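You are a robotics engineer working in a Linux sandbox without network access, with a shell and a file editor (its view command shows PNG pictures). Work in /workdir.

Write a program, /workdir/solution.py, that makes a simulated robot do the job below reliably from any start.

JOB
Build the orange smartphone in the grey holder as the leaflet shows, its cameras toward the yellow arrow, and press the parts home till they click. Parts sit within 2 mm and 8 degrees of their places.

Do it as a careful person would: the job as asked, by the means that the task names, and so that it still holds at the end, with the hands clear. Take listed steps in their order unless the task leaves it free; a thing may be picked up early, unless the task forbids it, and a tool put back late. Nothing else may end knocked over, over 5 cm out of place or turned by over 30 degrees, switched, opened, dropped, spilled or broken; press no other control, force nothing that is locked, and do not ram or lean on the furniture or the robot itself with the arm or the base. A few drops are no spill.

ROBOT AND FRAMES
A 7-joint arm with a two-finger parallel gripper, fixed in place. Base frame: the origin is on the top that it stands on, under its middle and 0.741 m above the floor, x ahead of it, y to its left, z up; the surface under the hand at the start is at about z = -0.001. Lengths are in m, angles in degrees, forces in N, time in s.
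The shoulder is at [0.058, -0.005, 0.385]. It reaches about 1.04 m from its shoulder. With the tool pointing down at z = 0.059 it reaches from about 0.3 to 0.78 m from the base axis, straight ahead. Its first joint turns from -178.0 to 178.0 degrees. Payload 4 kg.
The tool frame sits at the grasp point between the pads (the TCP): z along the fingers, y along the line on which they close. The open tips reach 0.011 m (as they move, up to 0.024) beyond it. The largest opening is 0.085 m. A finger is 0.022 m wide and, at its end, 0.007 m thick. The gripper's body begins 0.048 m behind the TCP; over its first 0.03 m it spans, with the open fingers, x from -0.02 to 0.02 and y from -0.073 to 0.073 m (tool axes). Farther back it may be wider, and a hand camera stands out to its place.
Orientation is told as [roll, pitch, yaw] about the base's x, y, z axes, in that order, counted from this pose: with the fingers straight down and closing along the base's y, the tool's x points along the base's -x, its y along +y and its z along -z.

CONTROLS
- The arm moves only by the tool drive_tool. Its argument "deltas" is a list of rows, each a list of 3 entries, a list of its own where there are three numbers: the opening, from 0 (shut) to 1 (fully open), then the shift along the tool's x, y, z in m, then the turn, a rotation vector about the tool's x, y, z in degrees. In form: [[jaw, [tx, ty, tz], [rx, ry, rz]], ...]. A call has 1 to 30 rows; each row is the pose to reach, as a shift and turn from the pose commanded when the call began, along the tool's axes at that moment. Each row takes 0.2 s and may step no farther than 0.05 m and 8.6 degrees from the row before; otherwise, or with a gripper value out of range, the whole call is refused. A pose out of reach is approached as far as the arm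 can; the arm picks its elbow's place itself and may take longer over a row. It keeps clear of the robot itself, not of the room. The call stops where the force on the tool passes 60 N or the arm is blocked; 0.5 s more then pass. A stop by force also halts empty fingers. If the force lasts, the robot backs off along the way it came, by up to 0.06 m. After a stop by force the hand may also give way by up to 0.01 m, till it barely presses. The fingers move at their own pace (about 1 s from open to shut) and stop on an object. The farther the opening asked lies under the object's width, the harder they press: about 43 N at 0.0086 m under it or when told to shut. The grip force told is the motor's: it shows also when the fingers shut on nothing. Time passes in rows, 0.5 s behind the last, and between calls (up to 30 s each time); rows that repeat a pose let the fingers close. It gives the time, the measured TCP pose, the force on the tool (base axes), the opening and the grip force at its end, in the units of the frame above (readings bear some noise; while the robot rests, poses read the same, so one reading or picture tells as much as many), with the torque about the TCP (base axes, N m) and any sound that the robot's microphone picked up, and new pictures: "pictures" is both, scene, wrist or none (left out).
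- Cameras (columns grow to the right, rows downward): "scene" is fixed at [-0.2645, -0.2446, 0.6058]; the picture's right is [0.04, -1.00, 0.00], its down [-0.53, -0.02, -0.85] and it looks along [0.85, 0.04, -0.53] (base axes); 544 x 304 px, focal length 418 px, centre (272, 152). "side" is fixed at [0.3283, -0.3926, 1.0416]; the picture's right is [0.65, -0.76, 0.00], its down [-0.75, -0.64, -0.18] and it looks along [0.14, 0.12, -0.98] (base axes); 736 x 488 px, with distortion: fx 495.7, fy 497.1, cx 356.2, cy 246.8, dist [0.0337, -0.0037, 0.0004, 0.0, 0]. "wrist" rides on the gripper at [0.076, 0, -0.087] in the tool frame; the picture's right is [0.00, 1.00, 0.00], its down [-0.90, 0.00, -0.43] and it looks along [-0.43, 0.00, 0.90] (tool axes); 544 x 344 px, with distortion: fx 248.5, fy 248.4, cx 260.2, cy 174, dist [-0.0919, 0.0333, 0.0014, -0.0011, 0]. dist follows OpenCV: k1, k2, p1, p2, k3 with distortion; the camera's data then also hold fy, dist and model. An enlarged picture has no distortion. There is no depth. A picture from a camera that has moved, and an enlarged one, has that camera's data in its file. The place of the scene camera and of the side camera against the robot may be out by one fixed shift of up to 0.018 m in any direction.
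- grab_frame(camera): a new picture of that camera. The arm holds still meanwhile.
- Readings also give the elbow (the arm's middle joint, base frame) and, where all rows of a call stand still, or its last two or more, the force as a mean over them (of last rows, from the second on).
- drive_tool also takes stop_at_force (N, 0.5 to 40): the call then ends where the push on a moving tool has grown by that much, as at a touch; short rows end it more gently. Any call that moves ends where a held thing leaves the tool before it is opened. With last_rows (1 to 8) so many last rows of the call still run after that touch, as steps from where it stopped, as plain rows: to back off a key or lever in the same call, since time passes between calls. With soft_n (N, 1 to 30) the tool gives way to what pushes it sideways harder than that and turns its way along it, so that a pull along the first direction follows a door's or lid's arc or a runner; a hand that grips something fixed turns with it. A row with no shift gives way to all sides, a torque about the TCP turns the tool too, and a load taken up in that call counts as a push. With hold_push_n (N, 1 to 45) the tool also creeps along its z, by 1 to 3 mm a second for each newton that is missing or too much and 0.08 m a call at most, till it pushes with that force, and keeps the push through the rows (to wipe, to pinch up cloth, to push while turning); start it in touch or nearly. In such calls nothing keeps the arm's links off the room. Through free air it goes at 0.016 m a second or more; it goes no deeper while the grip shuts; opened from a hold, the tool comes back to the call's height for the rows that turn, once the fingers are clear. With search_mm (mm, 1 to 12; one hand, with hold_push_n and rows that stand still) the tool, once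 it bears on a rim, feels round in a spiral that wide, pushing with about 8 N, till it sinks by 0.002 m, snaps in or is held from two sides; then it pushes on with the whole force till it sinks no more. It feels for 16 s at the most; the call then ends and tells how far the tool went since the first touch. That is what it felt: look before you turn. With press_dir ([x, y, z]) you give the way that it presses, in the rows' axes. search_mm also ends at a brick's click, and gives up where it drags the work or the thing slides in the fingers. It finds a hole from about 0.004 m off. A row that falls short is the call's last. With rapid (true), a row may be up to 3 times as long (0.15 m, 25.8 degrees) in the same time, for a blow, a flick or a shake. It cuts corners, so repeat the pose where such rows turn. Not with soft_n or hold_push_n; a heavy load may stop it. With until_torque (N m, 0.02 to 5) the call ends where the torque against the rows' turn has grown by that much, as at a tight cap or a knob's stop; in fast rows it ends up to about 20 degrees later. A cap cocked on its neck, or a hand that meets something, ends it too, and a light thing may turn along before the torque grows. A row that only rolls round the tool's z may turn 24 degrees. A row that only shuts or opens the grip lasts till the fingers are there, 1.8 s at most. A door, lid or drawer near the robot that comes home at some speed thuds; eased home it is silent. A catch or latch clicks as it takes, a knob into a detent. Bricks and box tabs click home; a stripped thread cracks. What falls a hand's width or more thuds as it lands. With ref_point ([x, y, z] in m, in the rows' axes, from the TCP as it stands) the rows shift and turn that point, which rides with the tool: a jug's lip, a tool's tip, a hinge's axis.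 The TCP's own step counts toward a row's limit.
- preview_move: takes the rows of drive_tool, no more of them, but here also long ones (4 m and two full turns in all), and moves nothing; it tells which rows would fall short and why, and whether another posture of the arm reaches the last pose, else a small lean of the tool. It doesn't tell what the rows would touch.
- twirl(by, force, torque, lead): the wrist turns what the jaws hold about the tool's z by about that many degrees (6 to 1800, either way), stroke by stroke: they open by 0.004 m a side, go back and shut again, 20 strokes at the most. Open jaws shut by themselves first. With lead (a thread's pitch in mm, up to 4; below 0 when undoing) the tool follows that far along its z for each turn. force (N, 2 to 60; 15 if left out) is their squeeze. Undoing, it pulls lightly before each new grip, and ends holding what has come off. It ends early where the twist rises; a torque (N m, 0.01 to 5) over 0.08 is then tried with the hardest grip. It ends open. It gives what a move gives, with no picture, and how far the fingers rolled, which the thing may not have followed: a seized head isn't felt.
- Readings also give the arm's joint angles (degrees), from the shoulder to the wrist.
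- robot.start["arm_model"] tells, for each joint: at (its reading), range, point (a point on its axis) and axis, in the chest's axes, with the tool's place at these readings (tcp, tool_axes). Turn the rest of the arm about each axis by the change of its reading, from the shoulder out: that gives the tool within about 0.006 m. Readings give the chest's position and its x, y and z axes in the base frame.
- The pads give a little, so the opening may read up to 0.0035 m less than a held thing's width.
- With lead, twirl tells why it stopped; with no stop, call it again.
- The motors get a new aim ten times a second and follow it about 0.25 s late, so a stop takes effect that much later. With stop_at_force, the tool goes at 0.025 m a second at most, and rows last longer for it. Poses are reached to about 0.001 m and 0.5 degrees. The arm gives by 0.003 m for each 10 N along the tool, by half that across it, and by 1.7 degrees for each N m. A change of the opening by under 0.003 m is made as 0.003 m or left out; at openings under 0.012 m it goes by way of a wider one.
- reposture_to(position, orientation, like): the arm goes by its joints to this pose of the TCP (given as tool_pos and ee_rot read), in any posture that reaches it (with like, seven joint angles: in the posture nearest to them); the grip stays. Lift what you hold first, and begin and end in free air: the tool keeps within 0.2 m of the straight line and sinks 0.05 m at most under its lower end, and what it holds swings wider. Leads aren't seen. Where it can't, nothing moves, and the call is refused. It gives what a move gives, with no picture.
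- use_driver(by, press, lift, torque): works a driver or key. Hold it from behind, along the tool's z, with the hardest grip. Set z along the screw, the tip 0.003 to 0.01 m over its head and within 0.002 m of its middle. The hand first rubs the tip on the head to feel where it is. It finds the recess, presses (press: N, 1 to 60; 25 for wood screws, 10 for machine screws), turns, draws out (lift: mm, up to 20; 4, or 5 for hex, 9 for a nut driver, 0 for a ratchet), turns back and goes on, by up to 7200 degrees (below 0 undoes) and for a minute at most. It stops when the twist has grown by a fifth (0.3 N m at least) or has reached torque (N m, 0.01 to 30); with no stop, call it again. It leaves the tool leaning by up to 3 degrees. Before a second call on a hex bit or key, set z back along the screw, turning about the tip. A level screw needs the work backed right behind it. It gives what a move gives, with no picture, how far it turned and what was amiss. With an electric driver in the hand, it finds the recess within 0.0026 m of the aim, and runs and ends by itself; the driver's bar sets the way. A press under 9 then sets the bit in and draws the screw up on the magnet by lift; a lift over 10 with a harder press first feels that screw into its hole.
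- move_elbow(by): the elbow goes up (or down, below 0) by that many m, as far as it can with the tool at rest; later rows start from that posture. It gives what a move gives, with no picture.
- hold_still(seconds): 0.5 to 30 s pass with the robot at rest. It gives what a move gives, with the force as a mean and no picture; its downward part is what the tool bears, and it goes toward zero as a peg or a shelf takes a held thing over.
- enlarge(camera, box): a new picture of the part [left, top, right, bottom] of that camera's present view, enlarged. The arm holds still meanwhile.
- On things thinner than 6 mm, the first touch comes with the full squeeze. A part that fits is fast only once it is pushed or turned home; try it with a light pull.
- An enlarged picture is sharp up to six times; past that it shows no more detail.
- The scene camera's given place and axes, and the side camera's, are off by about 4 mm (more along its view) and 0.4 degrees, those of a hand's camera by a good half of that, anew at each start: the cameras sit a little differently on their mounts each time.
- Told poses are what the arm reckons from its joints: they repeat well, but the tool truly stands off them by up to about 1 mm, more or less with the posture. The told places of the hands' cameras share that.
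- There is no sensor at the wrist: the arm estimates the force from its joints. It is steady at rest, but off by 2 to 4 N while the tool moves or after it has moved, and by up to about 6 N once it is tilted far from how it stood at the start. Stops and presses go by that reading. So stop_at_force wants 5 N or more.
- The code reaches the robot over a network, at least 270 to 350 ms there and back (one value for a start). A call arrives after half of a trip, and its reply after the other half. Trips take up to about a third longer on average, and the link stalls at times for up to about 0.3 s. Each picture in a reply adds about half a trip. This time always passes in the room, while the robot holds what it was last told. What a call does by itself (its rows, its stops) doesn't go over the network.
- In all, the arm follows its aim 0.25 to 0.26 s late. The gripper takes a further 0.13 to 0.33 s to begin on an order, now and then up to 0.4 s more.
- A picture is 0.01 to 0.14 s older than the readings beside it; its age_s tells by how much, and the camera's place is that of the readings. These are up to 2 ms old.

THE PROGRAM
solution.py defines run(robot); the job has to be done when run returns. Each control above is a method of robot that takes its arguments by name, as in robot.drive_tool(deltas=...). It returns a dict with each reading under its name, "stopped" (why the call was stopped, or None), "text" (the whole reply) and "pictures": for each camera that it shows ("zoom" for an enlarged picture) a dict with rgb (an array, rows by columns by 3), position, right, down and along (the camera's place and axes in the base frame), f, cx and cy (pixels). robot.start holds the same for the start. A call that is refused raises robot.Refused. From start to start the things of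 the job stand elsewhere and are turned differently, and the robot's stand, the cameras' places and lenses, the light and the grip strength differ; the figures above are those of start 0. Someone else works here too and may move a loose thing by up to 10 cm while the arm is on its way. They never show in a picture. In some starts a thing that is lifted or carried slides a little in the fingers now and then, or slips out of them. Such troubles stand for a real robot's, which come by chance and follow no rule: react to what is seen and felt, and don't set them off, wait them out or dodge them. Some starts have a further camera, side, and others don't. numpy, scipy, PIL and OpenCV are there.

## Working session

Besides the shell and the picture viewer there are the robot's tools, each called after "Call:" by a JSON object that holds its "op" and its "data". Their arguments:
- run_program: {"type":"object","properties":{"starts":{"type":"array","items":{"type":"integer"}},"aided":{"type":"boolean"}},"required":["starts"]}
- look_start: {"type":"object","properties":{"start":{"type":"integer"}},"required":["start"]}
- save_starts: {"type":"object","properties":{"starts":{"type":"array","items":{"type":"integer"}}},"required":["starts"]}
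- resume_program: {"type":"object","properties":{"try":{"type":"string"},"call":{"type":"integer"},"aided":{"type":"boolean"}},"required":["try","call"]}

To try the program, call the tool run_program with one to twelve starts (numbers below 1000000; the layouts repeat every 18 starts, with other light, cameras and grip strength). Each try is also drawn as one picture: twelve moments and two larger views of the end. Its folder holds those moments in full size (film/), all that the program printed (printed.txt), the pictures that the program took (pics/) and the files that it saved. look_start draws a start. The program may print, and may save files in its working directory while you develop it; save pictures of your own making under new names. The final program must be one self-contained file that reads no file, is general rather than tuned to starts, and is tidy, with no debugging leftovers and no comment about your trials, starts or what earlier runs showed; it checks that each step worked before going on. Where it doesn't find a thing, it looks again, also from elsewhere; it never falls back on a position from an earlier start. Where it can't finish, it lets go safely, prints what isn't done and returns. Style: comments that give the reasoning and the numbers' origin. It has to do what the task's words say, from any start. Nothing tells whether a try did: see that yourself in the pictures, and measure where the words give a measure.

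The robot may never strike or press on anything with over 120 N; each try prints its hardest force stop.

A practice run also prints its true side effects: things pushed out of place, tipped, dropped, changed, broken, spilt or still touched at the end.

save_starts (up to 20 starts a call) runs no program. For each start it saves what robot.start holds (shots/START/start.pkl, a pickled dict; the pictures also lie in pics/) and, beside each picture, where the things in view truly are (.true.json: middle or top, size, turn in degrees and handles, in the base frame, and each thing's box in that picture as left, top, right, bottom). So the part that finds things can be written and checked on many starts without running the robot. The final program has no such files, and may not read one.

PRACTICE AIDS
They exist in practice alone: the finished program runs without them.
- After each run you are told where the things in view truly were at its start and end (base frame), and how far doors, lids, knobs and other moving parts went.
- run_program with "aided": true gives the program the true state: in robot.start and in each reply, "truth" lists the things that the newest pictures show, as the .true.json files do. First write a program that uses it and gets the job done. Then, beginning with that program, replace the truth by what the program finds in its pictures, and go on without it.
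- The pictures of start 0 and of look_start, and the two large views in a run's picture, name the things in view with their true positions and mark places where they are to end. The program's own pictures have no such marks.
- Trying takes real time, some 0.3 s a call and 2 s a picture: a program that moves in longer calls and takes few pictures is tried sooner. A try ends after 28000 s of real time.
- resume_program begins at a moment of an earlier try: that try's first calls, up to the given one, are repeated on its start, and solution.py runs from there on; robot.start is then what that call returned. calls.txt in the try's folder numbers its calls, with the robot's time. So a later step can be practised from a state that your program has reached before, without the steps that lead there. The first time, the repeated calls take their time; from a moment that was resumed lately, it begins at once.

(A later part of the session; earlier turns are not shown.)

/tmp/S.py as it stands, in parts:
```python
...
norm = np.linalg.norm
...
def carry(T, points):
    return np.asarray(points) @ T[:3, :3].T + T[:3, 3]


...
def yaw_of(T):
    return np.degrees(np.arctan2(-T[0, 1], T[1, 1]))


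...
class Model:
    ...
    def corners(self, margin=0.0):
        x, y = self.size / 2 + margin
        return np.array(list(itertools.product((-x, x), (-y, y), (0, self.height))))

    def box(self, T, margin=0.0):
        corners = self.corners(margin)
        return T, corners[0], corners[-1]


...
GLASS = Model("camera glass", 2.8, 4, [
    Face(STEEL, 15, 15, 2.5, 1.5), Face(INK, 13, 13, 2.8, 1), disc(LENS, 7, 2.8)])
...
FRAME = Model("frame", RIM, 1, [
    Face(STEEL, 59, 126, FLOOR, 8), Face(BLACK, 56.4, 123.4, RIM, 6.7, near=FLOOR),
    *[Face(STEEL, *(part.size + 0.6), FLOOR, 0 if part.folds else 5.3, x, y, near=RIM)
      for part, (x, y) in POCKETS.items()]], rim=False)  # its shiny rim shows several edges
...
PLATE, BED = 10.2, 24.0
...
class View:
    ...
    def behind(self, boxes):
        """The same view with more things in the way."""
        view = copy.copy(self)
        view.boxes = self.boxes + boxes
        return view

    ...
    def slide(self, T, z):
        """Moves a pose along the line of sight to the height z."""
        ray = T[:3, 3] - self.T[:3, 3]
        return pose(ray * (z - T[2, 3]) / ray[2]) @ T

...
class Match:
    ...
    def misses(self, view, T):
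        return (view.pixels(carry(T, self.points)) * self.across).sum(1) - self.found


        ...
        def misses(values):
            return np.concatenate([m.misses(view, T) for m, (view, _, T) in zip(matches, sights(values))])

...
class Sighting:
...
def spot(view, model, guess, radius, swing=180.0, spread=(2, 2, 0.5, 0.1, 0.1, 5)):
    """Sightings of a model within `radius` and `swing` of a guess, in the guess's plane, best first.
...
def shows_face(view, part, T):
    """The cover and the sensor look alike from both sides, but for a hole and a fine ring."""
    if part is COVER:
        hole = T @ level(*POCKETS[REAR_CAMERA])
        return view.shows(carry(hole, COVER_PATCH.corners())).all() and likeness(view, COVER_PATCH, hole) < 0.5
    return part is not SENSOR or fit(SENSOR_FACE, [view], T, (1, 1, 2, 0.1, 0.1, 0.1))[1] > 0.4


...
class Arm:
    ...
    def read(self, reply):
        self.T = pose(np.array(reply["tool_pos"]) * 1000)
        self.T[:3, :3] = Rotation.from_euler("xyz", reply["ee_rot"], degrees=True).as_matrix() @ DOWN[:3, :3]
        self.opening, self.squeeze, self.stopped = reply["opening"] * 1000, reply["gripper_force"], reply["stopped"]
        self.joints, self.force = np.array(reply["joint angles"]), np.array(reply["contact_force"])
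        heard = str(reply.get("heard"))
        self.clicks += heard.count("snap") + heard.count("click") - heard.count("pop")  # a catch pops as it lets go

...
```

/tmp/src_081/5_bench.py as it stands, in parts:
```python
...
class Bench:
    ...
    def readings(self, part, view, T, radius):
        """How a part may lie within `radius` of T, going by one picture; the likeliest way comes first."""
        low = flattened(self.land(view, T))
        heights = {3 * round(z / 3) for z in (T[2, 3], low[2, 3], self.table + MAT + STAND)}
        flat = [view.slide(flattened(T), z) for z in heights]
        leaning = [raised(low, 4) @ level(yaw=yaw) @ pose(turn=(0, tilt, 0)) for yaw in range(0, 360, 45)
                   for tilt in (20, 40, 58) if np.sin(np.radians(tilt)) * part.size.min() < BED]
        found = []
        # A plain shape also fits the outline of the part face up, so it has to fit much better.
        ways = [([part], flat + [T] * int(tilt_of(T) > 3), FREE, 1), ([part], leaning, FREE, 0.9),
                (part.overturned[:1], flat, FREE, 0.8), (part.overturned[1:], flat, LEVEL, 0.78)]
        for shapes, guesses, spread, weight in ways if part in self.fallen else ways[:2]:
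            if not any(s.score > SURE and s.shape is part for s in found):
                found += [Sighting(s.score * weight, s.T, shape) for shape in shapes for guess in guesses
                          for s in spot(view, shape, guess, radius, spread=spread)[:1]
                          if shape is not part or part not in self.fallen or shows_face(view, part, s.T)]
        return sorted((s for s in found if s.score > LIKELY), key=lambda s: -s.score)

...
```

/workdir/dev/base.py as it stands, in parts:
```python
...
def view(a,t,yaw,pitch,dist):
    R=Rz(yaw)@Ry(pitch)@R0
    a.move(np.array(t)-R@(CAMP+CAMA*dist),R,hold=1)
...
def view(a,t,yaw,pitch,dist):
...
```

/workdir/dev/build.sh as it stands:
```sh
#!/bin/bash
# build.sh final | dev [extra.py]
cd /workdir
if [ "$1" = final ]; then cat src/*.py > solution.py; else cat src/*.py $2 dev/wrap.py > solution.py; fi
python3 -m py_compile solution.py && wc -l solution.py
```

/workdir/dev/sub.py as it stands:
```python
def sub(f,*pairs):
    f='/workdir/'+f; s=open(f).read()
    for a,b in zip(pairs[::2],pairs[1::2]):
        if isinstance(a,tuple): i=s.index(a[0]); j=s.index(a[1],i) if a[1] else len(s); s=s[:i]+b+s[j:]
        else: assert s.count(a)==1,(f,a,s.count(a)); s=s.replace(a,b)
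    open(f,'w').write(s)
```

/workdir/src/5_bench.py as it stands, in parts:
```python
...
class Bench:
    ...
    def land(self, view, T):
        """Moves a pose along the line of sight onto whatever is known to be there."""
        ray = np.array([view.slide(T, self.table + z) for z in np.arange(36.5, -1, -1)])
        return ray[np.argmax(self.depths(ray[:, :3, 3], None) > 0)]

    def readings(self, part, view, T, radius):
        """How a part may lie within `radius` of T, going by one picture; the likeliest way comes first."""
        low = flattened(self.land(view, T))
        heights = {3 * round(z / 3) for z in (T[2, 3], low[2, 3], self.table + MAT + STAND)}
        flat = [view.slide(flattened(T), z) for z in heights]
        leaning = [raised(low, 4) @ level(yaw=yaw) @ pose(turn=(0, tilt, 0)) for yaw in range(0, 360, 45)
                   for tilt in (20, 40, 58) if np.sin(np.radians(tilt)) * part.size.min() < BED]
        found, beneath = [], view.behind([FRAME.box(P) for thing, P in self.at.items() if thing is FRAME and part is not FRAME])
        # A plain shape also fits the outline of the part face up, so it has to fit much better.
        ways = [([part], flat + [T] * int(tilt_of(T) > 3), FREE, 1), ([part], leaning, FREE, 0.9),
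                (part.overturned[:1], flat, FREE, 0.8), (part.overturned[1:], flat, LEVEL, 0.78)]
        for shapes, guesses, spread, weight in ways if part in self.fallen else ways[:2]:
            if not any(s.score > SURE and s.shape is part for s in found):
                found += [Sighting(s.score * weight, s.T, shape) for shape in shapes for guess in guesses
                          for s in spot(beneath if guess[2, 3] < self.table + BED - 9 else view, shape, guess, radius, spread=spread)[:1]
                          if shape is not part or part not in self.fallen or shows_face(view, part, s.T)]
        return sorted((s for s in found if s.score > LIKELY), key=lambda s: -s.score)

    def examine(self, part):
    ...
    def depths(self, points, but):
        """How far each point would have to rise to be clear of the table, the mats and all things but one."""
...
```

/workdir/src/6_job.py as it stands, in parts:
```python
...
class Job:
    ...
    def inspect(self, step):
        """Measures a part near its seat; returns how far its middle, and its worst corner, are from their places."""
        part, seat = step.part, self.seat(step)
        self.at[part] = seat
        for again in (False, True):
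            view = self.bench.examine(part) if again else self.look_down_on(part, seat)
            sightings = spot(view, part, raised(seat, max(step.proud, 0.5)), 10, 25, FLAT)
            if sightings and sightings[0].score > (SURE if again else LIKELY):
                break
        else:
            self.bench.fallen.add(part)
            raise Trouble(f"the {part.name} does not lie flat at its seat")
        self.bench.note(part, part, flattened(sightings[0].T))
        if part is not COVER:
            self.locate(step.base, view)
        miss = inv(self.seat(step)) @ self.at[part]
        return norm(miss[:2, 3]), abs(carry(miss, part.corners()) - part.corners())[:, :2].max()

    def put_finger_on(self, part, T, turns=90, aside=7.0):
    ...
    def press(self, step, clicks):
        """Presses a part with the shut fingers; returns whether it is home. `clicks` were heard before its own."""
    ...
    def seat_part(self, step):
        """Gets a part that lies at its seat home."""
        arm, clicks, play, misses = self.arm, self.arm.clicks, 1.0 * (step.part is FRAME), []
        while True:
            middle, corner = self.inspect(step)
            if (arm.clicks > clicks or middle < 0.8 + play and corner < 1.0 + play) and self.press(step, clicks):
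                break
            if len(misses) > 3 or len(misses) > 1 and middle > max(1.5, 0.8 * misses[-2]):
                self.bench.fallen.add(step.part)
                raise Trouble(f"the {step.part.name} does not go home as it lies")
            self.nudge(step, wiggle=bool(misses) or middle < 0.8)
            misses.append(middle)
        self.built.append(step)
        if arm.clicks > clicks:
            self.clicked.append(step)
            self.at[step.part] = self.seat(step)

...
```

```bash
cd /workdir && cat src/3_vision.py
```

```text
# -------------------------------------------------------------------- vision


def told_pose(picture):
    T = pose(np.array(picture["position"]) * 1000)
    T[:3, :3] = Rotation.from_matrix(np.transpose([picture[k] for k in ("right", "down", "along")])).as_matrix()
    return T


def white_balance(rgb):
    """Gains for red, green and blue that give the table, which is most of what is green, its own colour."""
    tint = hue(cv2.blur(rgb.astype(np.float32), (5, 5)))[0]
    green = (tint[..., 1] > tint[..., 0] + 0.08) & (tint[..., 1] > tint[..., 2] + 0.05)
    gains = TABLE / np.median(np.vstack([rgb[green], TABLE]), axis=0)
    return gains / gains.mean()


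class View:
    """An undistorted picture, its camera's pose, and boxes (pose, low, high) that hide things in it."""

    def __init__(self, picture, T=None, boxes=(), gains=1.0):
        rgb, self.f = np.ascontiguousarray(picture["rgb"]), picture["f"]
        self.centre = np.array([picture["cx"], picture["cy"]]) - 0.5
        if picture.get("dist") is not None:
            K = np.array([[self.f, 0, self.centre[0]], [0, self.f, self.centre[1]], [0, 0, 1]])
            lens = K.copy()
            lens[1, 1] = picture.get("fy", self.f)
            rgb = cv2.undistort(rgb, lens, np.array(picture["dist"], float), None, K)
        self.rgb = cv2.GaussianBlur((rgb * gains).astype(np.float32), (0, 0), 0.7)
        self.shape = np.array(rgb.shape[1::-1])
        self.T = told_pose(picture) if T is None else T
        self.boxes = list(boxes)

    def behind(self, boxes):
        """The same view with more things in the way."""
        view = copy.copy(self)
        view.boxes = self.boxes + boxes
        return view

    def pixels(self, points):
        q = (points - self.T[:3, 3]) @ self.T[:3, :3]
        return self.centre + self.f * q[..., :2] / np.maximum(q[..., 2:], 1)

    def sample(self, pixels):
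        return cv2.remap(self.rgb, np.clip(pixels, -9, 9999).astype(np.float32), None, cv2.INTER_CUBIC,
                         borderMode=cv2.BORDER_REPLICATE)

    def slide(self, T, z):
        """Moves a pose along the line of sight to the height z."""
        ray = T[:3, 3] - self.T[:3, 3]
        return pose(ray * (z - T[2, 3]) / ray[2]) @ T

    def grain(self, point):
        """The size of a pixel at a point."""
        return max((point - self.T[:3, 3]) @ self.T[:3, 2], 1) / self.f

    def shows(self, points):
        pixels = self.pixels(points)
        seen = ((pixels > 3) & (pixels < self.shape - 4)).all(-1)
        for T, low, high in self.boxes:
            eye = carry(inv(T), self.T[:3, 3])
            ray = carry(inv(T), points) - eye + 1e-9
            a, b = (low - eye) / ray, (high - eye) / ray
            enter, leave = np.minimum(a, b).max(-1), np.maximum(a, b).min(-1)
            seen &= (enter > leave) | (enter > 1) | (leave < 0)
        return seen


def edges_of(model, T, eye):
    """The model's edge points and normals, in its own axes, as they show from `eye`."""
    e = model.edges
    toward = ((carry(inv(T), eye)[:2] - e[:, :2]) * e[:, 2:4]).sum(1) > 0
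    return np.c_[e[:, :2], np.where(toward, e[:, 4], e[:, 5])], np.c_[e[:, 2:4], np.zeros(len(e))]


class Match:
    """The picture's edges within `reach` pixels of where a model at T would have them."""

    def __init__(self, view, model, T, reach):
        points, normals = edges_of(model, T, view.T[:3, 3])
        seen = view.shows(carry(T, points)) & (model.widths > 3 * view.grain(T[:3, 3]))
        self.count, self.points, self.across = seen.sum(), points[seen], np.zeros((0, 2))
        self.found = self.weight = self.skew = np.zeros(0)
        known, side = model.steps[seen].any(1), np.argmax(np.c_[normals, -normals][seen], 1)
        side[(side == 3) & (model.size[1] < 6)] = 0  # the ends of a thin thing are too short to be judged one by one
        # Many things have a like outline, so the pattern inside has to agree as well; if there is none, every side.
        self.kinds = (known, ~known) if model.steps.any() else [side == k for k in set(side)]
        if not self.count:
            return
        normals, steps = normals[seen], model.steps[seen]
        at = view.pixels(carry(T, self.points))
        along = view.pixels(carry(T, self.points + 0.1 * np.cross(normals, (0, 0, 1)))) - at
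        along /= norm(along, axis=1)[:, None]
        across = along[:, ::-1] * (1, -1)
        outward = view.pixels(carry(T, self.points + 0.1 * normals)) - at
        self.across = across * np.sign((outward * across).sum(1))[:, None]
        s = np.arange(-reach - 1.5, reach + 1.6, 0.5)
        line = at[:, None] + s[:, None] * self.across[:, None]
        left, middle, right = (view.sample(line + k * along[:, None]) for k in (-1.2, 0, 1.2))
        profile = (left + middle + right) / 3
        slope, s = profile[:, 4:] - profile[:, :-4], s[3:-3]
        power = np.where(known[:, None], (slope * steps[:, None]).sum(2), norm(slope, axis=2))
        before, here, after = power[:, :-2], power[:, 1:-1], power[:, 2:]
        peaks = np.where((here >= before) & (here >= after) & (here > 6), here, 0)  # grain stays under 6
        best = np.arange(self.count), np.argmax(np.sqrt(peaks) * np.exp(-0.5 * (s / reach) ** 2), 1)
        a, b, c = before[best], here[best], after[best]
        offset = s[best[1]] + np.clip(0.25 * (a - c) / np.minimum(a - 2 * b + c, -1e-6), -0.25, 0.25)
        self.found = (at * self.across).sum(1) + offset
        # In a mesh or in print there is some edge everywhere, but it seldom runs the right way.
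        self.skew = norm((right - left)[:, 3:-3][best], axis=1) / np.maximum(norm(slope[:, 1:-1][best], axis=1), 6)
        self.skew *= np.minimum(model.widths[seen] / view.grain(T[:3, 3]) / 10, 1)  # small shapes look rounded
        # Rims are bevelled and catch the light, so printed edges count for more.
        self.weight = (peaks[best] > 0) * np.where(known, 1.0, 0.25)

    def misses(self, view, T):
        return (view.pixels(carry(T, self.points)) * self.across).sum(1) - self.found


def reaches(views, T, off):
    """How many pixels to look for edges, round by round, if a pose is right to about `off` mm."""
    return np.geomspace(np.clip(off / min(view.grain(T[:3, 3]) for view in views), 3, 24), 2, 4)


def adjust(sights, spread, rounds):
    """Robust least squares on edges.

    sights(x) lists (view, model, pose) for the unknowns x, which lie within about `spread`
    of zero. Returns x and, for each sight, the share of its visible edges that agree.
    """
    x, stiffness = np.zeros(len(spread)), 1 / np.square(spread)
    for reach in rounds:
        matches = [Match(*sight, reach) for sight in sights(x)]

        def misses(values):
            return np.concatenate([m.misses(view, T) for m, (view, _, T) in zip(matches, sights(values))])

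        r, weight = misses(x), np.concatenate([m.weight for m in matches])
        J = np.stack([(misses(x + e) - r) * 1e3 for e in 1e-3 * np.eye(len(x))], 1)
        d = np.zeros(len(x))
        for k in range(6):
            w = weight / (1 + ((r + J @ d) / max(0.7, reach / (1 + k))) ** 2) ** 2 / 0.4 ** 2
            d = -np.linalg.solve((J.T * w) @ J + np.diag(stiffness), (J.T * w) @ r + stiffness * x)
        x += d
    shares = []
    for m, (view, _, T) in zip(matches, sights(x)):
        slack = 1 + np.where(m.weight < 1, 0.2, 0.03) / view.grain(T[:3, 3])
        agree = (m.weight > 0) & (m.skew < 0.6) & (abs(m.misses(view, T)) < slack)
        worst = sorted(agree[kind].mean() for kind in m.kinds if kind.sum() >= 4)[:2]
        shares.append(np.sqrt(worst[0] * worst[-1]) if worst else 0.0)
    return x, shares


def fit(model, views, T, spread, off=0.8):
    """Refines a pose that is right to about `off` mm; returns it and the least share of agreeing edges."""
    def sights(x):
        moved = T @ pose(x[:3], x[3:6])
        # Each further picture's told place is good to 0.15 mm against the first one's.
        shifts = np.vstack([np.zeros(3), x[6:].reshape(-1, 3)])
        return [(view, model, pose(shift) @ moved) for view, shift in zip(views, shifts)]

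    x, shares = adjust(sights, [*spread] + [0.15] * (3 * len(views) - 3), reaches(views, T, off))
    return T @ pose(x[:3], x[3:6]), min(shares)


def hue(rgb):
    """Colour without brightness, and brightness, both on a log scale."""
    logs = np.log(np.maximum(rgb, 0) + 15)
    return logs - logs.mean(-1, keepdims=True), logs.mean(-1)


def likeness(view, model, T):
    """How well the colours inside the outline agree with the model's, from 0 to 1."""
    points, index = model.patches
    points = carry(T, points)
    seen = view.shows(points)
    if seen.mean() < 0.25:
        return 0.0
    index = index[seen]
    tint, light = hue(view.sample(view.pixels(points[seen])[None])[0])
    tint0, light0 = hue(model.blurred(round(1.2 * view.grain(T[:3, 3]), 1))[seen])
    # Glare washes a strong colour out, though not to grey unless the picture is all but white there.
    palest = np.where(light > np.log(215), 0.25, 0.55)
    tint0 *= np.minimum(np.maximum(norm(tint, axis=1), palest) / np.maximum(norm(tint0, axis=1), palest), 1)[:, None]
    weight = 1 / np.sqrt(np.bincount(index)[index])
    gain = np.clip(np.average(light - light0, weights=weight), -0.7, 0.6)  # from deep shade to glare
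    uneven = (light - light0 - gain) / (0.55 if len(model.faces) > 1 else 0.3)  # unlike faces shine differently
    miss = (norm(tint - tint0, axis=1) / (0.25 + 0.3 * norm(tint0, axis=1))) ** 4 + uneven ** 4
    return np.average(1 / (1 + miss), weights=weight)


@dataclass
class Sighting:
    score: float
    T: np.ndarray
    shape: Model

    def seen_in(self, view):
        """The score, less the share of the thing that is out of sight."""
        return self.score * view.shows(carry(self.T, self.shape.patches[0])).mean()


def lattice(T, n, cell, z=0.0):
    """A square grid of points that reaches n cells from a pose's origin."""
    ticks = np.arange(-n, n + 1) * cell
    return carry(T, np.dstack([*np.meshgrid(ticks, ticks), np.full((len(ticks),) * 2, z)]))


def laid_flat(view, points, cell):
    """The picture laid onto a grid of points, on a log scale."""
    over = int(np.clip(round(cell / view.grain(points.mean((0, 1)))), 1, 3))
    flat = view.sample(cv2.resize(view.pixels(points), None, fx=over, fy=over))
    flat = cv2.resize(flat, points.shape[1::-1], interpolation=cv2.INTER_AREA)
    return cv2.GaussianBlur(np.log(np.maximum(flat, 0) + 25), (0, 0), 0.6)


def edge_directions(view, points, cell):
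    """The doubled direction of the picture's edges at a grid of points."""
    flat = laid_flat(view, points, cell)
    gx, gy = (cv2.Sobel(flat, -1, *order, scale=1 / 8) for order in ((1, 0), (0, 1)))
    xx, yy, xy = (gx * gx).sum(2), (gy * gy).sum(2), (gx * gy).sum(2)
    return (np.dstack([xx - yy, 2 * xy]) * (view.shows(points) / (xx + yy + 0.06 ** 2))[..., None]).astype(np.float32)


def spot(view, model, guess, radius, swing=180.0, spread=(2, 2, 0.5, 0.1, 0.1, 5)):
    """Sightings of a model within `radius` and `swing` of a guess, in the guess's plane, best first.

    Edge directions propose places whatever lies behind; fitted edges and colours then score them.
    A wide search is made on a coarse grid first.
    """
    eye, top, coarse = view.T[:3, 3], np.median(model.edges[:, 5]), radius > 30
    size = np.sqrt(model.size.prod())
    cell = max(size / 30 + 0.4 if coarse else size / 45, 0.25, 0.8 * view.grain(guess[:3, 3]))
    half = int(norm(model.size) / 2 / cell) + 3
    n = int(radius / cell) + half
    ticks = np.arange(-n, n + 1) * cell
    field = edge_directions(view, lattice(guess, n, cell, top), cell)
    swing = min(swing, 180 / model.folds) if model.folds else 0
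    yaws = np.linspace(-swing, swing, 2 * int(np.radians(swing) * half / 1.7 + 1) + 1) if swing > 3 else [0]
    scores = []
    for yaw in yaws:
        turn = level(yaw=yaw)
        edge, normal = (carry(turn, v[model.widths > 2 * cell]) for v in edges_of(model, guess @ turn, eye))
        ray = carry(inv(guess), eye) - edge
        edge = edge + ray * (top - edge[:, 2:]) / ray[:, 2:]
        column, row = np.clip(np.round(edge[:, :2] / cell).astype(int) + half, 0, 2 * half).T
        pattern = np.zeros((2 * half + 1, 2 * half + 1, 2), np.float32)
        np.add.at(pattern, (row, column), np.c_[normal[:, 0] ** 2 - normal[:, 1] ** 2, 2 * normal[:, 0] * normal[:, 1]])
        scores.append(cv2.matchTemplate(field, pattern / len(edge), cv2.TM_CCORR))
    scores = np.array(scores)
    best, ranked = scores.max(0), []
    peaks = np.argwhere((best > 0.15) & (best == cv2.dilate(best, np.ones((5, 5)))))
    for r, c in sorted(peaks, key=lambda peak: -best[tuple(peak)])[:25]:
        # Edges hardly tell a thing from itself turned end for end; its colours do.
        for reverse in (0, 180) if swing == 180 else (0,):
            T = guess @ level(ticks[c + half], ticks[r + half], 0, yaws[scores[:, r, c].argmax()] + reverse)
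            ranked.append(Sighting(best[r, c] * likeness(view, model, T), T, model))
    sightings = []
    for candidate in sorted(ranked, key=lambda s: -s.score)[:3]:
        if candidate.score > 0.08 and coarse:
            sightings += spot(view, model, candidate.T, min(3 * cell, 30), 8, spread)[:1]
        elif candidate.score > 0.08 and not any(s.score > 0.9 for s in sightings):
            T, share = fit(model, [view], candidate.T, spread, 2 * cell)
            sightings.append(Sighting(share * likeness(view, model, T), T, model))
    return sorted(sightings, key=lambda s: -s.score)


def blobs(view, part, middle, half):
    """Poses of patches that stand out from what is round them and could be the part, seen from any side."""
    cell = max(part.size.min() / 15, 1)
    points = lattice(middle, int(half / cell), cell)
    flat = np.clip((laid_flat(view, points, cell) - 3.1) * 100, 0, 255).astype(np.uint8)
    odd = (norm(flat - cv2.medianBlur(flat, 45).astype(float), axis=2) > 45) & view.shows(points)
    odd = cv2.morphologyEx(odd.astype(np.uint8), cv2.MORPH_OPEN, np.ones((3, 3)))  # drops thin shadows
    _, _, sizes, centres = cv2.connectedComponentsWithStats(odd)
    return [pose(points[round(row), round(column)] - middle[:3, 3]) @ middle
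            for (column, row), area in zip(centres[1:], sizes[1:, cv2.CC_STAT_AREA] * cell ** 2)
            if 0.7 * part.size.min() * part.height < area < 3 * part.size.prod()]


def shows_face(view, part, T):
    """The cover and the sensor look alike from both sides, but for a hole and a fine ring."""
    if part is COVER:
        hole = T @ level(*POCKETS[REAR_CAMERA])
        return view.shows(carry(hole, COVER_PATCH.corners())).all() and likeness(view, COVER_PATCH, hole) < 0.5
    return part is not SENSOR or fit(SENSOR_FACE, [view], T, (1, 1, 2, 0.1, 0.1, 0.1))[1] > 0.4


def on_side(view, part, shape, T):
    """The pose of a part that stands on a side: it faces the camera if its pattern shows, and else away."""
    if carry(inv(T), view.T[:3, 3])[1] < 0:
        T = T @ level(yaw=180)
    upright = pose((0, -part.height / 2, shape.height / 2), (-90, 0, 0)) @ level(yaw=90 * (shape.height != part.size[1]))
    facing = any(s.score > 0.4 for half in (0, 180) for s in spot(view, part, T @ upright @ level(yaw=half), 3, 0))
    return T @ level(yaw=180 * (not facing)) @ upright
```

```bash
cd /workdir && grep -h TEST runs/083_start10[245]/log.txt | cut -c1-200 | head -60; cat dev/wrap.py | head -150
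```

```text
   # TEST glass 234 tries 0 bear 1.5 (-0.6,2.7,8|2.7) (-0.0,-0.5,-0|0.5)
   # TEST glass 272 tries 0 bear 3.0 (1.3,-4.5,2|4.7) (-0.0,-0.0,-2|0.0)
   # TEST glass 675 tries fail bear 1.5 the camera glass is not where it was
   # TEST glass 251 tries 0 bear 1.5 (3.6,1.6,-9|3.9) the arm stopped in row 4: the force on the tool passed its limit at 60 N (the readings are from after the stop); the commanded pose is now the mea
   # TEST glass 274 tries 0 bear 3.0 (-2.5,-3.8,5|4.6) the arm stopped in row 7: the force on the tool passed its limit at 60 N (the readings are from after the stop); the commanded pose is now the me
   # TEST glass 301 tries 0 bear 1.5 (0.9,-3.0,-4|3.1) (-0.0,-0.0,-1|0.0)
   # TEST glass 333 tries 0 bear 3.0 (1.2,-3.5,1|3.7) (-0.0,0.1,0|0.1)
   # TEST glass 366 tries 0 bear 1.5 (0.2,1.4,2|1.4) (1.1,-0.6,-0|1.3) (0.3,-0.4,-3|0.5)
   # TEST glass 432 tries 0 bear 3.0 the orange cover is not where it was
   # TEST glass 987 tries fail bear 1.5 the camera glass is not where it was
   # TEST glass 228 tries 0 bear 1.5 (2.5,-1.9,-5|3.1) (2.9,-4.1,-2|5.0) (-0.0,0.3,-4|0.3)

# ---- DEV WRAPPER
import pickle, sys, time, traceback, os
np.set_printoptions(precision=2, suppress=True, linewidth=200)
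_log = open('log.txt', 'w', buffering=1); _N = [0]; TRUTH = {}
def show(T): return str(np.r_[T[:3, 3], yaw_of(T), tilt_of(T)].round(2).tolist())
def dbg(*a): print('   #', *a, file=_log)
class _Robot:
    def __init__(s, r):
        s._r = r; s.start = r.start; s.Refused = r.Refused
        for t in r.start.get('truth') or []: TRUTH[t['name']] = t
    def __getattr__(s, n):
        def call(**k):
            _N[0] += 1
            if _N[0] > CFG.get('calls', 9e9) or time.time() - _T0 > CFG.get('real', 9e9): raise SystemExit('limit')
            who = '<'.join(f.name for f in traceback.extract_stack()[::-1][1:8] if f.name not in ('command', '_drive2', '_pick2', '_drive4'))
            try: r = getattr(s._r, n)(**k)
            except s.Refused as e: print(_N[0], n, who, 'REFUSED', e, file=_log); raise
            for t in r.get('truth') or []: TRUTH[t['name']] = t
            try: watch(r.get('truth') or [])
            except Exception as e: dbg('watch', repr(e))
            o = {a: b for a, b in k.items() if a not in ('deltas', 'camera', 'position', 'orientation', 'like')}
            if 'tool_pos' in r:
                extra = {a: b for a, b in r.items() if a not in s.start and a not in ('truth', 'pictures') and 'mean' not in a and 'joints allow' not in a and 'stopped' not in a}
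                odd = [l for l in r['text'].split('\n') if l.split(':')[0] not in r and not l.startswith('stopped')]
                if odd: extra['TEXT'] = odd
                print(_N[0], who, len(k.get('deltas', [])), o or '', 't', r['time'], (np.array(r['tool_pos']) * 1000).round(1).tolist(), r['ee_rot'], 'F', r['contact_force'], 'o', round(r['opening'] * 1000, 1), r['gripper_force'],
                      np.round(r['joint angles']).astype(int).tolist() if 'travel' in who else '', (r['stopped'] or '')[11:50], extra or '', file=_log)
            else: print(_N[0], who, o, file=_log)
            return r
        return call
os.makedirs('v', exist_ok=True)
_look = Arm.look
def _look2(s, *a, **k):
    v = _look(s, *a, **k); v.n = _N[0]; v.tool = s.T; v.truth = dict(TRUTH)
    d = dict(v.__dict__); d['rgb'] = np.clip(v.rgb + .5, 0, 255).astype(np.uint8); pickle.dump(d, open(f'v/{v.n}.pkl', 'wb'))
    return v
Arm.look = _look2
def draw(v, model, T):
    if not hasattr(v, 'im'): v.im = np.ascontiguousarray(np.clip(v.rgb[..., ::-1], 0, 255).astype(np.uint8))
    P = carry(T, edges_of(model, T, v.T[:3, 3])[0])
    for p in v.pixels(P)[v.shows(P)]: cv2.circle(v.im, tuple(int(round(x * 16)) for x in p), 10, (0, 255, 255), -1, cv2.LINE_AA, 4)
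    cv2.putText(v.im, str(getattr(v, 'n', 0)), (4, 18), 0, .6, (255, 0, 255), 2); cv2.imwrite(f'v/{getattr(v, "n", 0)}.jpg', v.im)
_fit = fit
def fit(model, views, T, *a, **k):
    R, share = _fit(model, views, T, *a, **k)
    who = traceback.extract_stack()[-2].name
    if who not in ('spot', '<genexpr>', 'shows_face'):
        dbg('fit', who, model.name, [getattr(v, 'n', 0) for v in views], show(R), 'd', (inv(T) @ R)[:3, 3], turn_of(inv(T) @ R), 'share %.2f' % share)
        for v in views: draw(v, model, R)
    return R, share
_spot = spot
def spot(view, model, *a, **k):
    t = time.process_time(); S = _spot(view, model, *a, **k)
    if S and S[0].score > .25 and not any(f.name in ("survey", "find_holder", "search", "readings", "audit") for f in traceback.extract_stack()): dbg('spot', model.name, getattr(view, 'n', 0), [(round(float(s.score), 2), show(s.T)) for s in S[:2]], '%.1fs' % (time.process_time() - t)); draw(view, model, S[0].T)
    return S
def _wrap(cls, name, after):
    f = getattr(cls, name)
    def g(s, *a, **k):
        r = f(s, *a, **k); after(s, r, *a); return r
    setattr(cls, name, g)
_wrap(Job, 'plan', lambda s, h, step: dbg('RES plan', step.part.name, ([step.part] + step.part.overturned).index(s.bench.shape(step.part)), show(s.at[step.part]), h and ('w', h.grip.width, 'yaw', round(yaw_of(h.grip.T)), 'shift', round(float(h.grip.shift), 1), 'lean', h.grip.lean, 'foot 0', 'turn', 0 if h.direct else f'tip{h.release:.0f}', 'doubts', int(s.bench.doubts(s.at[step.part] @ h.grip.T)))))
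_wrap(Job, 'inspect', lambda s, m, step: dbg('RES inspect', _N[0], step.part.name, show(inv(s.seat(step)) @ s.at[step.part])))
_loc = Job.locate
def _loc2(s, base, view):
    T = s.at[base]; _loc(s, base, view); d = inv(T) @ s.at[base]; draw(view, base, s.at[base])
    dbg('fit locate', base.name, [view.n], show(s.at[base]), 'd', show(d))
    if norm(d[:2, 3]) > .7 and base is not HOLDER: dbg('RES shift %.1f' % norm(d[:2, 3]))
Job.locate = _loc2
_wrap(Job, 'nudge', lambda s, m, step: dbg('RES nudge', _N[0]))
_wrap(Job, 'feel', lambda s, z, T, d: dbg('RES feel', _N[0], 'z %.2f off %.2f' % (T[2, 3] + z - fingertip(0), z)))
_wrap(Job, 'check_hold', lambda s, r, v: dbg('RES hold', v.n, (s.hold.grip.T @ s.hold.T)[:3, 3], turn_of(s.hold.grip.T @ s.hold.T), 'o %.1f' % s.arm.opening))
_wrap(Job, 'check_hold', lambda s, r, v: abs((s.hold.T - s.hold.taken)[:3, 3]).max() > .3 and dbg('RES slide', v.n, (s.hold.T - s.hold.taken)[:3, 3].round(1)))
_wrap(Bench, 'search', lambda s, r, p: dbg('RES search', _N[0], show(s.at[p]), 'cpu %.0f' % time.process_time()))
_wrap(Bench, 'examine', lambda s, r, p: dbg('RES examine', r.n, ([p] + p.overturned).index(s.shape(p)), show(s.at[p])))
_wrap(Bench, 'readings', lambda s, r, p, v, *a: (dbg('readings', v.n, [(round(float(x.score), 2), ([p] + p.overturned).index(x.shape), show(x.T)) for x in r[:2]]), r and draw(v, r[0].shape, r[0].T)))
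_wrap(Job, 'drag_out', lambda s, r, p: dbg('RES drag'))
_wrap(Job, 'swing', lambda s, r, p: dbg('RES swing'))
_wrap(Bench, 'survey', lambda s, r, *a: dbg('RES survey', _N[0], 'missing', [x.name for x in a[0] if x not in s.at], 'cpu %.0f' % time.process_time()))
MODELS = {m.name: m for m in [HOLDER] + [x.part for x in STEPS]}
_fp = Job.fit_part; _ALL = list(STEPS)
def _fp2(s, step):
    os.makedirs('state', exist_ok=True)
    pickle.dump(dict(at={m.name: T for m, T in s.at.items()}, built=[_ALL.index(x) for x in s.built], clicked=[_ALL.index(x) for x in s.clicked], steps=[_ALL.index(x) for x in STEPS], table=s.bench.table, mount=s.arm.mount, jaw=s.arm.jaw, stands={m.name: b for m, b in s.bench.stands.items()}, last={m.name: b for m, b in s.bench.last.items()}, n=_N[0], mats=np.packbits(s.bench.mats > 0), fallen=[m.name for m in s.bench.fallen],
                     dir=os.getcwd(), nover=len(s.bench.overviews), shapes={m.name: ([m] + m.overturned).index(x) for m, x in s.bench.shapes.items()}, mirages=[(m.name, T) for m, T in s.bench.mirages], T=s.arm.T, joints=s.arm.joints, tried=s.tried), open(f'state/{_N[0]}.pkl', 'wb'))
    if not os.path.exists('state/start.pk'): pickle.dump(_START[0], open('state/start.pk', 'wb'))
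    for j, (v, a) in enumerate(s.bench.overviews):
        if not os.path.exists(f'state/over{j}.pk'): pickle.dump(({k: x for k, x in v.__dict__.items() if k not in ('rgb', 'im')}, a), open(f'state/over{j}.pk', 'wb'))
    dbg('RES ======', step.part.name, 'call', _N[0], 'real %.0f' % (time.time() - _T0))
    if os.path.exists('/workdir/STOP') or step.part.name == CFG.get('stop'): raise SystemExit('stop')
    _TRIES[step] = _TRIES.get(step, 0) + 1
    if _TRIES[step] > CFG.get('tries', 99):
        if step.part is FRAME or not CFG.get('skip'): raise SystemExit('tries')
        print('SKIP'); STEPS[:] = [x for x in STEPS if x is not step and x.base is not step.part]; return
    return _fp(s, step)
_TRIES = {}
Job.fit_part = _fp2
_START = [None]; _T0 = time.time()
import json
CFG = json.load(open('/workdir/dev/cfg.json'))
_prep = Job.prepare
def _prep2(s):
    if not _STATE: return _prep(s)
    d = _STATE[0]; s.arm.read(_STATE[1]); s.arm.mount, s.arm.jaw, s.bench.table = d['mount'], d['jaw'], d['table']; s.bench.stands, s.bench.last = ({MODELS[k]: b for k, b in d[f].items()} for f in ('stands', 'last'))
    s.at.update({MODELS[k]: T for k, T in d['at'].items()}); s.built, s.clicked, STEPS[:] = ([_ALL[k] for k in d[f]] for f in ('built', 'clicked', 'steps'))
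    s.bench.mats = np.unpackbits(d['mats'])[:s.bench.mats.size].reshape(s.bench.mats.shape) - .5; s.bench.fallen = {MODELS[k] for k in d['fallen']}
    for vd, a in d['over']:
        v = View.__new__(View); v.__dict__ = vd; s.bench.overviews.append((v, a))
Job.prepare = _prep2
_STATE = []
_run0 = run
def _run(robot):
    if 'wrist' not in robot.start.get('pictures', {}):
        if 'cases' in CFG: CFG.update(min(CFG['cases'], key=lambda c: abs(c['time'] - robot.start['time'])))
        d = pickle.load(open(CFG['state'], 'rb')); d['start'] = pickle.load(open(d['dir'] + '/state/start.pk', 'rb')); d['over'] = [pickle.load(open(d['dir'] + f'/state/over{j}.pk', 'rb')) for j in range(d['nover'])]; _STATE[:] = d, robot.start; robot.start = d['start']; _N[0] = d['n']
    _START[0] = robot.start
    if CFG.get('only'): STEPS[:] = [x for x in STEPS if any(k in x.part.name for k in CFG['only'])]
    _run0(robot)
def run(robot):
    t = time.time()
    global print
    _print = print
    def print(*a, **k):
        if 'file' in k or str(a[0]).startswith('calls'): _print(*a, **k)
        if 'file' not in k: _print('>>>', *a, file=_log)
    try: _run(_Robot(robot))
    except BaseException: print(traceback.format_exc()[-100:]); dbg(traceback.format_exc())
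    print('calls', _N[0], 'real %.0f cpu %.0f' % (time.time() - t, time.process_time()))
import builtins; print = builtins.print
# forced drops for testing the recovery: cfg "drop" = chance per first carry
_rng = np.random.default_rng(); _DROP = [None, set()]
_drive = Arm.drive; _pick = Job.pick
def _pick2(s, step):
    _DROP[0] = None
    if step not in _DROP[1] and _rng.random() < CFG.get('drop', 0):
        _DROP[1].add(step); _DROP[0] = int(_rng.choice([_rng.integers(2, 8), _rng.integers(8, 24), _rng.integers(8, 24), _rng.integers(24, 45)]))
    _pick(s, step)
def _drive2(s, poses, rest=3, **o):
    if _DROP[0] is not None and s.holds() and s.opening > s.jaw + 5 and len(poses) > 1:
        if _DROP[0] < len(poses):
            k, _DROP[0] = _DROP[0], None; dbg('RES drop')
            steps = [inv(s.T) @ T for T in (poses + poses[-1:] * 3)[:k + 4]]
            s.command('drive_tool', True, deltas=[[(s.jaw if j <= k else min(s.opening + 8, OPEN)) / OPEN, (S[:3, 3] / 1000).tolist(), turn_of(S).tolist()] for j, S in enumerate(steps)])
            s.stopped = 'the held thing left the tool'; raise Trouble('forced')
        _DROP[0] -= len(poses)
    _drive(s, poses, rest, **o)
if CFG.get('drop'): Arm.drive = _drive2; Job.pick = _pick2
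# truth watch (aided runs only)
_JOB = []; _ji = Job.__init__; _SEEN = {}
def _ji2(s, r): _ji(s, r); _JOB[:] = [s]
```

```bash
cd /workdir && sed -n 150,200p dev/wrap.py; cat dev/s.py | head -60; ls dev
```

```text
def _ji2(s, r): _ji(s, r); _JOB[:] = [s]
Job.__init__ = _ji2
def tname(part): return next((n for n in TRUTH if all(w in n.split() for w in part.name.split())), None)
def tpose(part):
    t = TRUTH[tname(part)]; return level(*np.multiply(t['centre'][:2], 1000), t['foot_top_z'][0] * 1000, t['yaw']), t.get('tilt', 0)
def tdev(step):
    F = tpose(FRAME)[0]; S = step.seat if step.base is FRAME else next(x for x in _ALL if x.part is step.base).seat @ step.seat
    T, tilt = tpose(step.part); d = inv(F @ S) @ T
    return round(float(norm(d[:2, 3])), 1), round(float(d[2, 3]), 1), round(float(wrap(yaw_of(d), 360 / step.part.folds))) if step.part.folds else 0, tilt
def watch(things):
    if not _JOB or not tname(FRAME): return
    names = {t['name'] for t in things}
    for step in _JOB[0].built:
        if step.part is not FRAME and tname(step.part) in names:
            d = tdev(step); bad = d[0] > 2.2 or abs(d[1]) > 1.2 or abs(d[2]) > 4 or d[3] > 2
            if bad != _SEEN.get(step, False): dbg('RES true', _N[0], step.part.name[:9], 'BAD' if bad else 'ok', d)
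            _SEEN[step] = bad
_wd = Job.withdraw
def _wd2(s):
    if TRUTH and FRAME in s.at and len(s.built) > 1 and not s.hold:
        s.look_down_on(FRAME, s.at[FRAME])
        for y in (-60, 0, 60): s.arm.look(carry(s.at[FRAME], [(0, y, 0)]))
        dbg('RES true end', 'VERDICT', [(x.part.name, tname(x.part) and tdev(x)) for x in s.built if _SEEN.get(x, x.part is not FRAME)])
    _wd(s)
Job.withdraw = _wd2
#!/usr/bin/env python3
# summary of runs: s.py 022 [-q]
import sys,glob,re
for r in sorted(glob.glob(f'/workdir/runs/{sys.argv[1]}'+('' if 'start' in sys.argv[1] else '*'))):
    out=[r.split('/')[-1]]; lastF=0
    for l in open(r+'/log.txt'):
        l=re.sub(r'np.float64\(([^)]*)\)',r'\1',l.strip())
        if m:=re.match(r'# RES ====== (.*) call (\d+)',l): out.append(f'{m[2]} {m[1][:9]}:')
        elif m:=re.match(r"# RES plan .*'yaw', (\S+), 'shift', (\S+), 'lean', (\S+), 'foot (\S+)', 'turn', (\S+), 'doubts', (\d+)",l):
            out[-1]=re.sub(r' \(y[^)]*\)$','',out[-1])+f' (y{m[1]}'+(f' s{float(m[2]):.0f}' if float(m[2]) else '')+(f' L{m[3]}' if m[3]!='0' else '')+(' aside' if m[5]=='None' else ' aside'+m[5] if 'tip' in m[5] else '')+(f' d{m[6]}' if m[6]!='0' else '')+')'
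        elif m:=re.match(r'# RES inspect .*\[(.*)\]',l): v=eval(m[1]); out[-1]+=f' [{v[0]:.1f} {v[1]:.1f} {v[3]:.0f}]'.replace('0.','.')
        elif m:=re.match(r'# RES feel .* off (\S+)',l): out[-1]+=f' z{float(m[1]):.1f}'
        elif m:=re.match(r'# RES survey (\d+) missing (.*) cpu',l): out[-1]+=f' SURVEY@{m[1]}{m[2]}'
        elif m:=re.match(r'# RES shift (\S+)',l): out[-1]+=f' ~{m[1]}'
        elif m:=re.match(r'# RES slide (\d+) \[(.*)\]',l): v=float(m[2].split()[2]); out[-1]+=f' slide{v}'*(v>.5 and 'slide' not in out[-1])
        elif l.startswith('# RES true'): out[-1]+=' !T'+l[10:]
        elif l.startswith('# RES nudge'): out[-1]+=' NUDGE'
        elif l.startswith('# RES drag'): out[-1]+=' DRAG'
        elif l.startswith('# RES swing'): out[-1]+=' SWING'
        elif l.startswith('# RES drop'): out[-1]+=' DROP'
        elif m:=re.match(r'# RES search (\d+)',l): out[-1]+=f' S@{m[1]}'
        elif m:=re.match(r'# RES examine (\d+) (\d) \[(.*)\]',l): v=eval(m[3]); out[-1]+=(f' {("back","side","side")[int(m[2])-1]}@{m[1]}' if m[2]!='0' else f' tilt{v[4]:.0f}@{m[1]}' if v[4]>.5 else '')
        elif l.startswith('>>>'): out[-1]+=' !'+l[4:70].replace('; trying again','').replace('the ','')
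        elif m:=re.search(r"^\d+ drive<(\w+).*F \[\S+ \S+ (\S+)\].*'heard': '([^']*)'",l): out[-1]+=f' {m[3]}@{float(m[2]):.0f}'+('' if m[1]=='press' else '/'+m[1])
    if '-q' in sys.argv: out=[o for k,o in enumerate(out) if k==0 or '!' in o or 'NUDGE' in o or 'pop' in o or 'aside' in o or (k+1<len(out) and out[k+1].split(':')[0].split(' ',1)[1]==o.split(':')[0].split(' ',1)[1])]
    print('\n'.join(out))
b.py
base.py
build.sh
cfg.json
close.py
conf.py
crops.py
e1.py
e2.py
e3.py
e4.py
ev.py
ev2.py
ev3.py
ev4.py
ev5.py
hand.py
hb.py
jolt.py
l.sh
land.py
load.py
masks.py
mont.py
moved.py
pair1.txt
pair2.txt
pair3.txt
pair4.txt
pair5.txt
pair6.txt
pair7.txt
pb.py
q.sh
recon.py
reg.py
resid.py
s.py
slips.py
sub.py
sv.py
t.py
v.sh
vis.py
w.sh
wrap.py
x0.py
x1.py
x10.py
x11.py
x12.py
x13.py
x17.py
x2.py
x3.py
x4.py
x5.py
x6.py
x7.py
x8.py
x9.py
```

```bash
cd /workdir && cat > /tmp/e.py <<'EOF'
exec(open('dev/sub.py').read())
sub('src/6_job.py',
'''        """Measures a part near its seat; returns how far its middle, and its worst corner, are from their places."""''',
'''        """Measures a part near its seat; returns how far off its middle and its worst corner are, and how far it is turned."""''',
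'''        return norm(miss[:2, 3]), abs(carry(miss, part.corners()) - part.corners())[:, :2].max()
''',
'''        corner = abs(carry(miss, part.corners()) - part.corners())[:, :2].max()
        return norm(miss[:2, 3]), corner, abs(yaw_of(miss)) * bool(part.folds)
''',
'''            middle, corner = self.inspect(step)
            if (arm.clicks > clicks or middle < 0.8 + play and corner < 1.0 + play) and self.press(step, clicks):
                break
            if len(misses) > 3 or len(misses) > 1 and middle > max(1.5, 0.8 * misses[-2]):
''',
'''            middle, corner, askew = self.inspect(step)
            lined_up = middle < 0.8 + play and corner < 1.0 + play and askew < 5  # a catch would also take it 9 degrees askew
            if (lined_up or arm.clicks > clicks) and self.press(step, clicks):
                break
            stuck = len(misses) > 3 or len(misses) > 1 and middle > max(1.5, 0.8 * misses[-2])
            if stuck or step.part is GLASS and middle > 2.5:  # dragged so far, its edge would catch on its seat's
''')
sub('src/5_bench.py',
'''        """Moves a pose along the line of sight onto whatever is known to be there."""
        ray = np.array([view.slide(T, self.table + z) for z in np.arange(36.5, -1, -1)])
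        return ray[np.argmax(self.depths(ray[:, :3, 3], None) > 0)]
''',
'''        """Moves a pose along the line of sight onto whatever is known to be there. Low edges are known to about 1 mm."""
        heights = np.arange(36.5, -1, -1)
        ray = np.array([view.slide(T, self.table + z) for z in heights])
        around = (heights < PLATE + 1)[:, None, None] * [(x, y, 0) for x in (-0.8, 0.8) for y in (-0.8, 0.8)]
        return ray[np.argmax(self.depths((ray[:, None, :3, 3] + around).reshape(-1, 3), None) > 0) // 4]
''',
'''        found, beneath = [], view.behind([FRAME.box(P) for thing, P in self.at.items() if thing is FRAME and part is not FRAME])
''',
'''        found = []
        # The frame overhangs the holder's bed, and may hide some of a part that lies below it.
        below = view.behind([FRAME.box(self.at[FRAME])] if FRAME in self.at else [])
''',
'''                found += [Sighting(s.score * weight, s.T, shape) for shape in shapes for guess in guesses
                          for s in spot(beneath if guess[2, 3] < self.table + BED - 9 else view, shape, guess, radius, spread=spread)[:1]
                          if shape is not part or part not in self.fallen or shows_face(view, part, s.T)]
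''',
'''                found += [Sighting(s.score * weight, s.T, shape) for shape in shapes for guess in guesses
                          for s in spot(view if guess[2, 3] > self.table + BED - 9 else below,
                                        shape, guess, radius, spread=spread)[:1]
                          if shape is not part or part not in self.fallen or shows_face(view, part, s.T)]
''')
EOF
python3 /tmp/e.py; grep -n "self.lose\|readings(" src/5_bench.py; awk 'length>130 {print FILENAME": "FNR": "length}' src/*.py
```

```text
196:                    for sighting in self.readings(part, close, T, 6 + part.size.max() / 8):
216:    def readings(self, part, view, T, radius):
249:        self.lose(part, T)
251:        found = self.readings(part, view, T, 16)
254:            found = self.readings(part, view, T, 16)
src/5_bench.py: 173: 131
src/6_job.py: 242: 132
src/6_job.py: 293: 131
```

```bash
cd /workdir && rm -rf runs/06[345]* runs/081*/{v,state,pics} runs/083*/{v,state,pics}; echo '{"tries":16,"real":4000,"calls":1800}' > dev/cfg.json; rm -f STOP; dev/build.sh dev
```

```text
1972 solution.py
```

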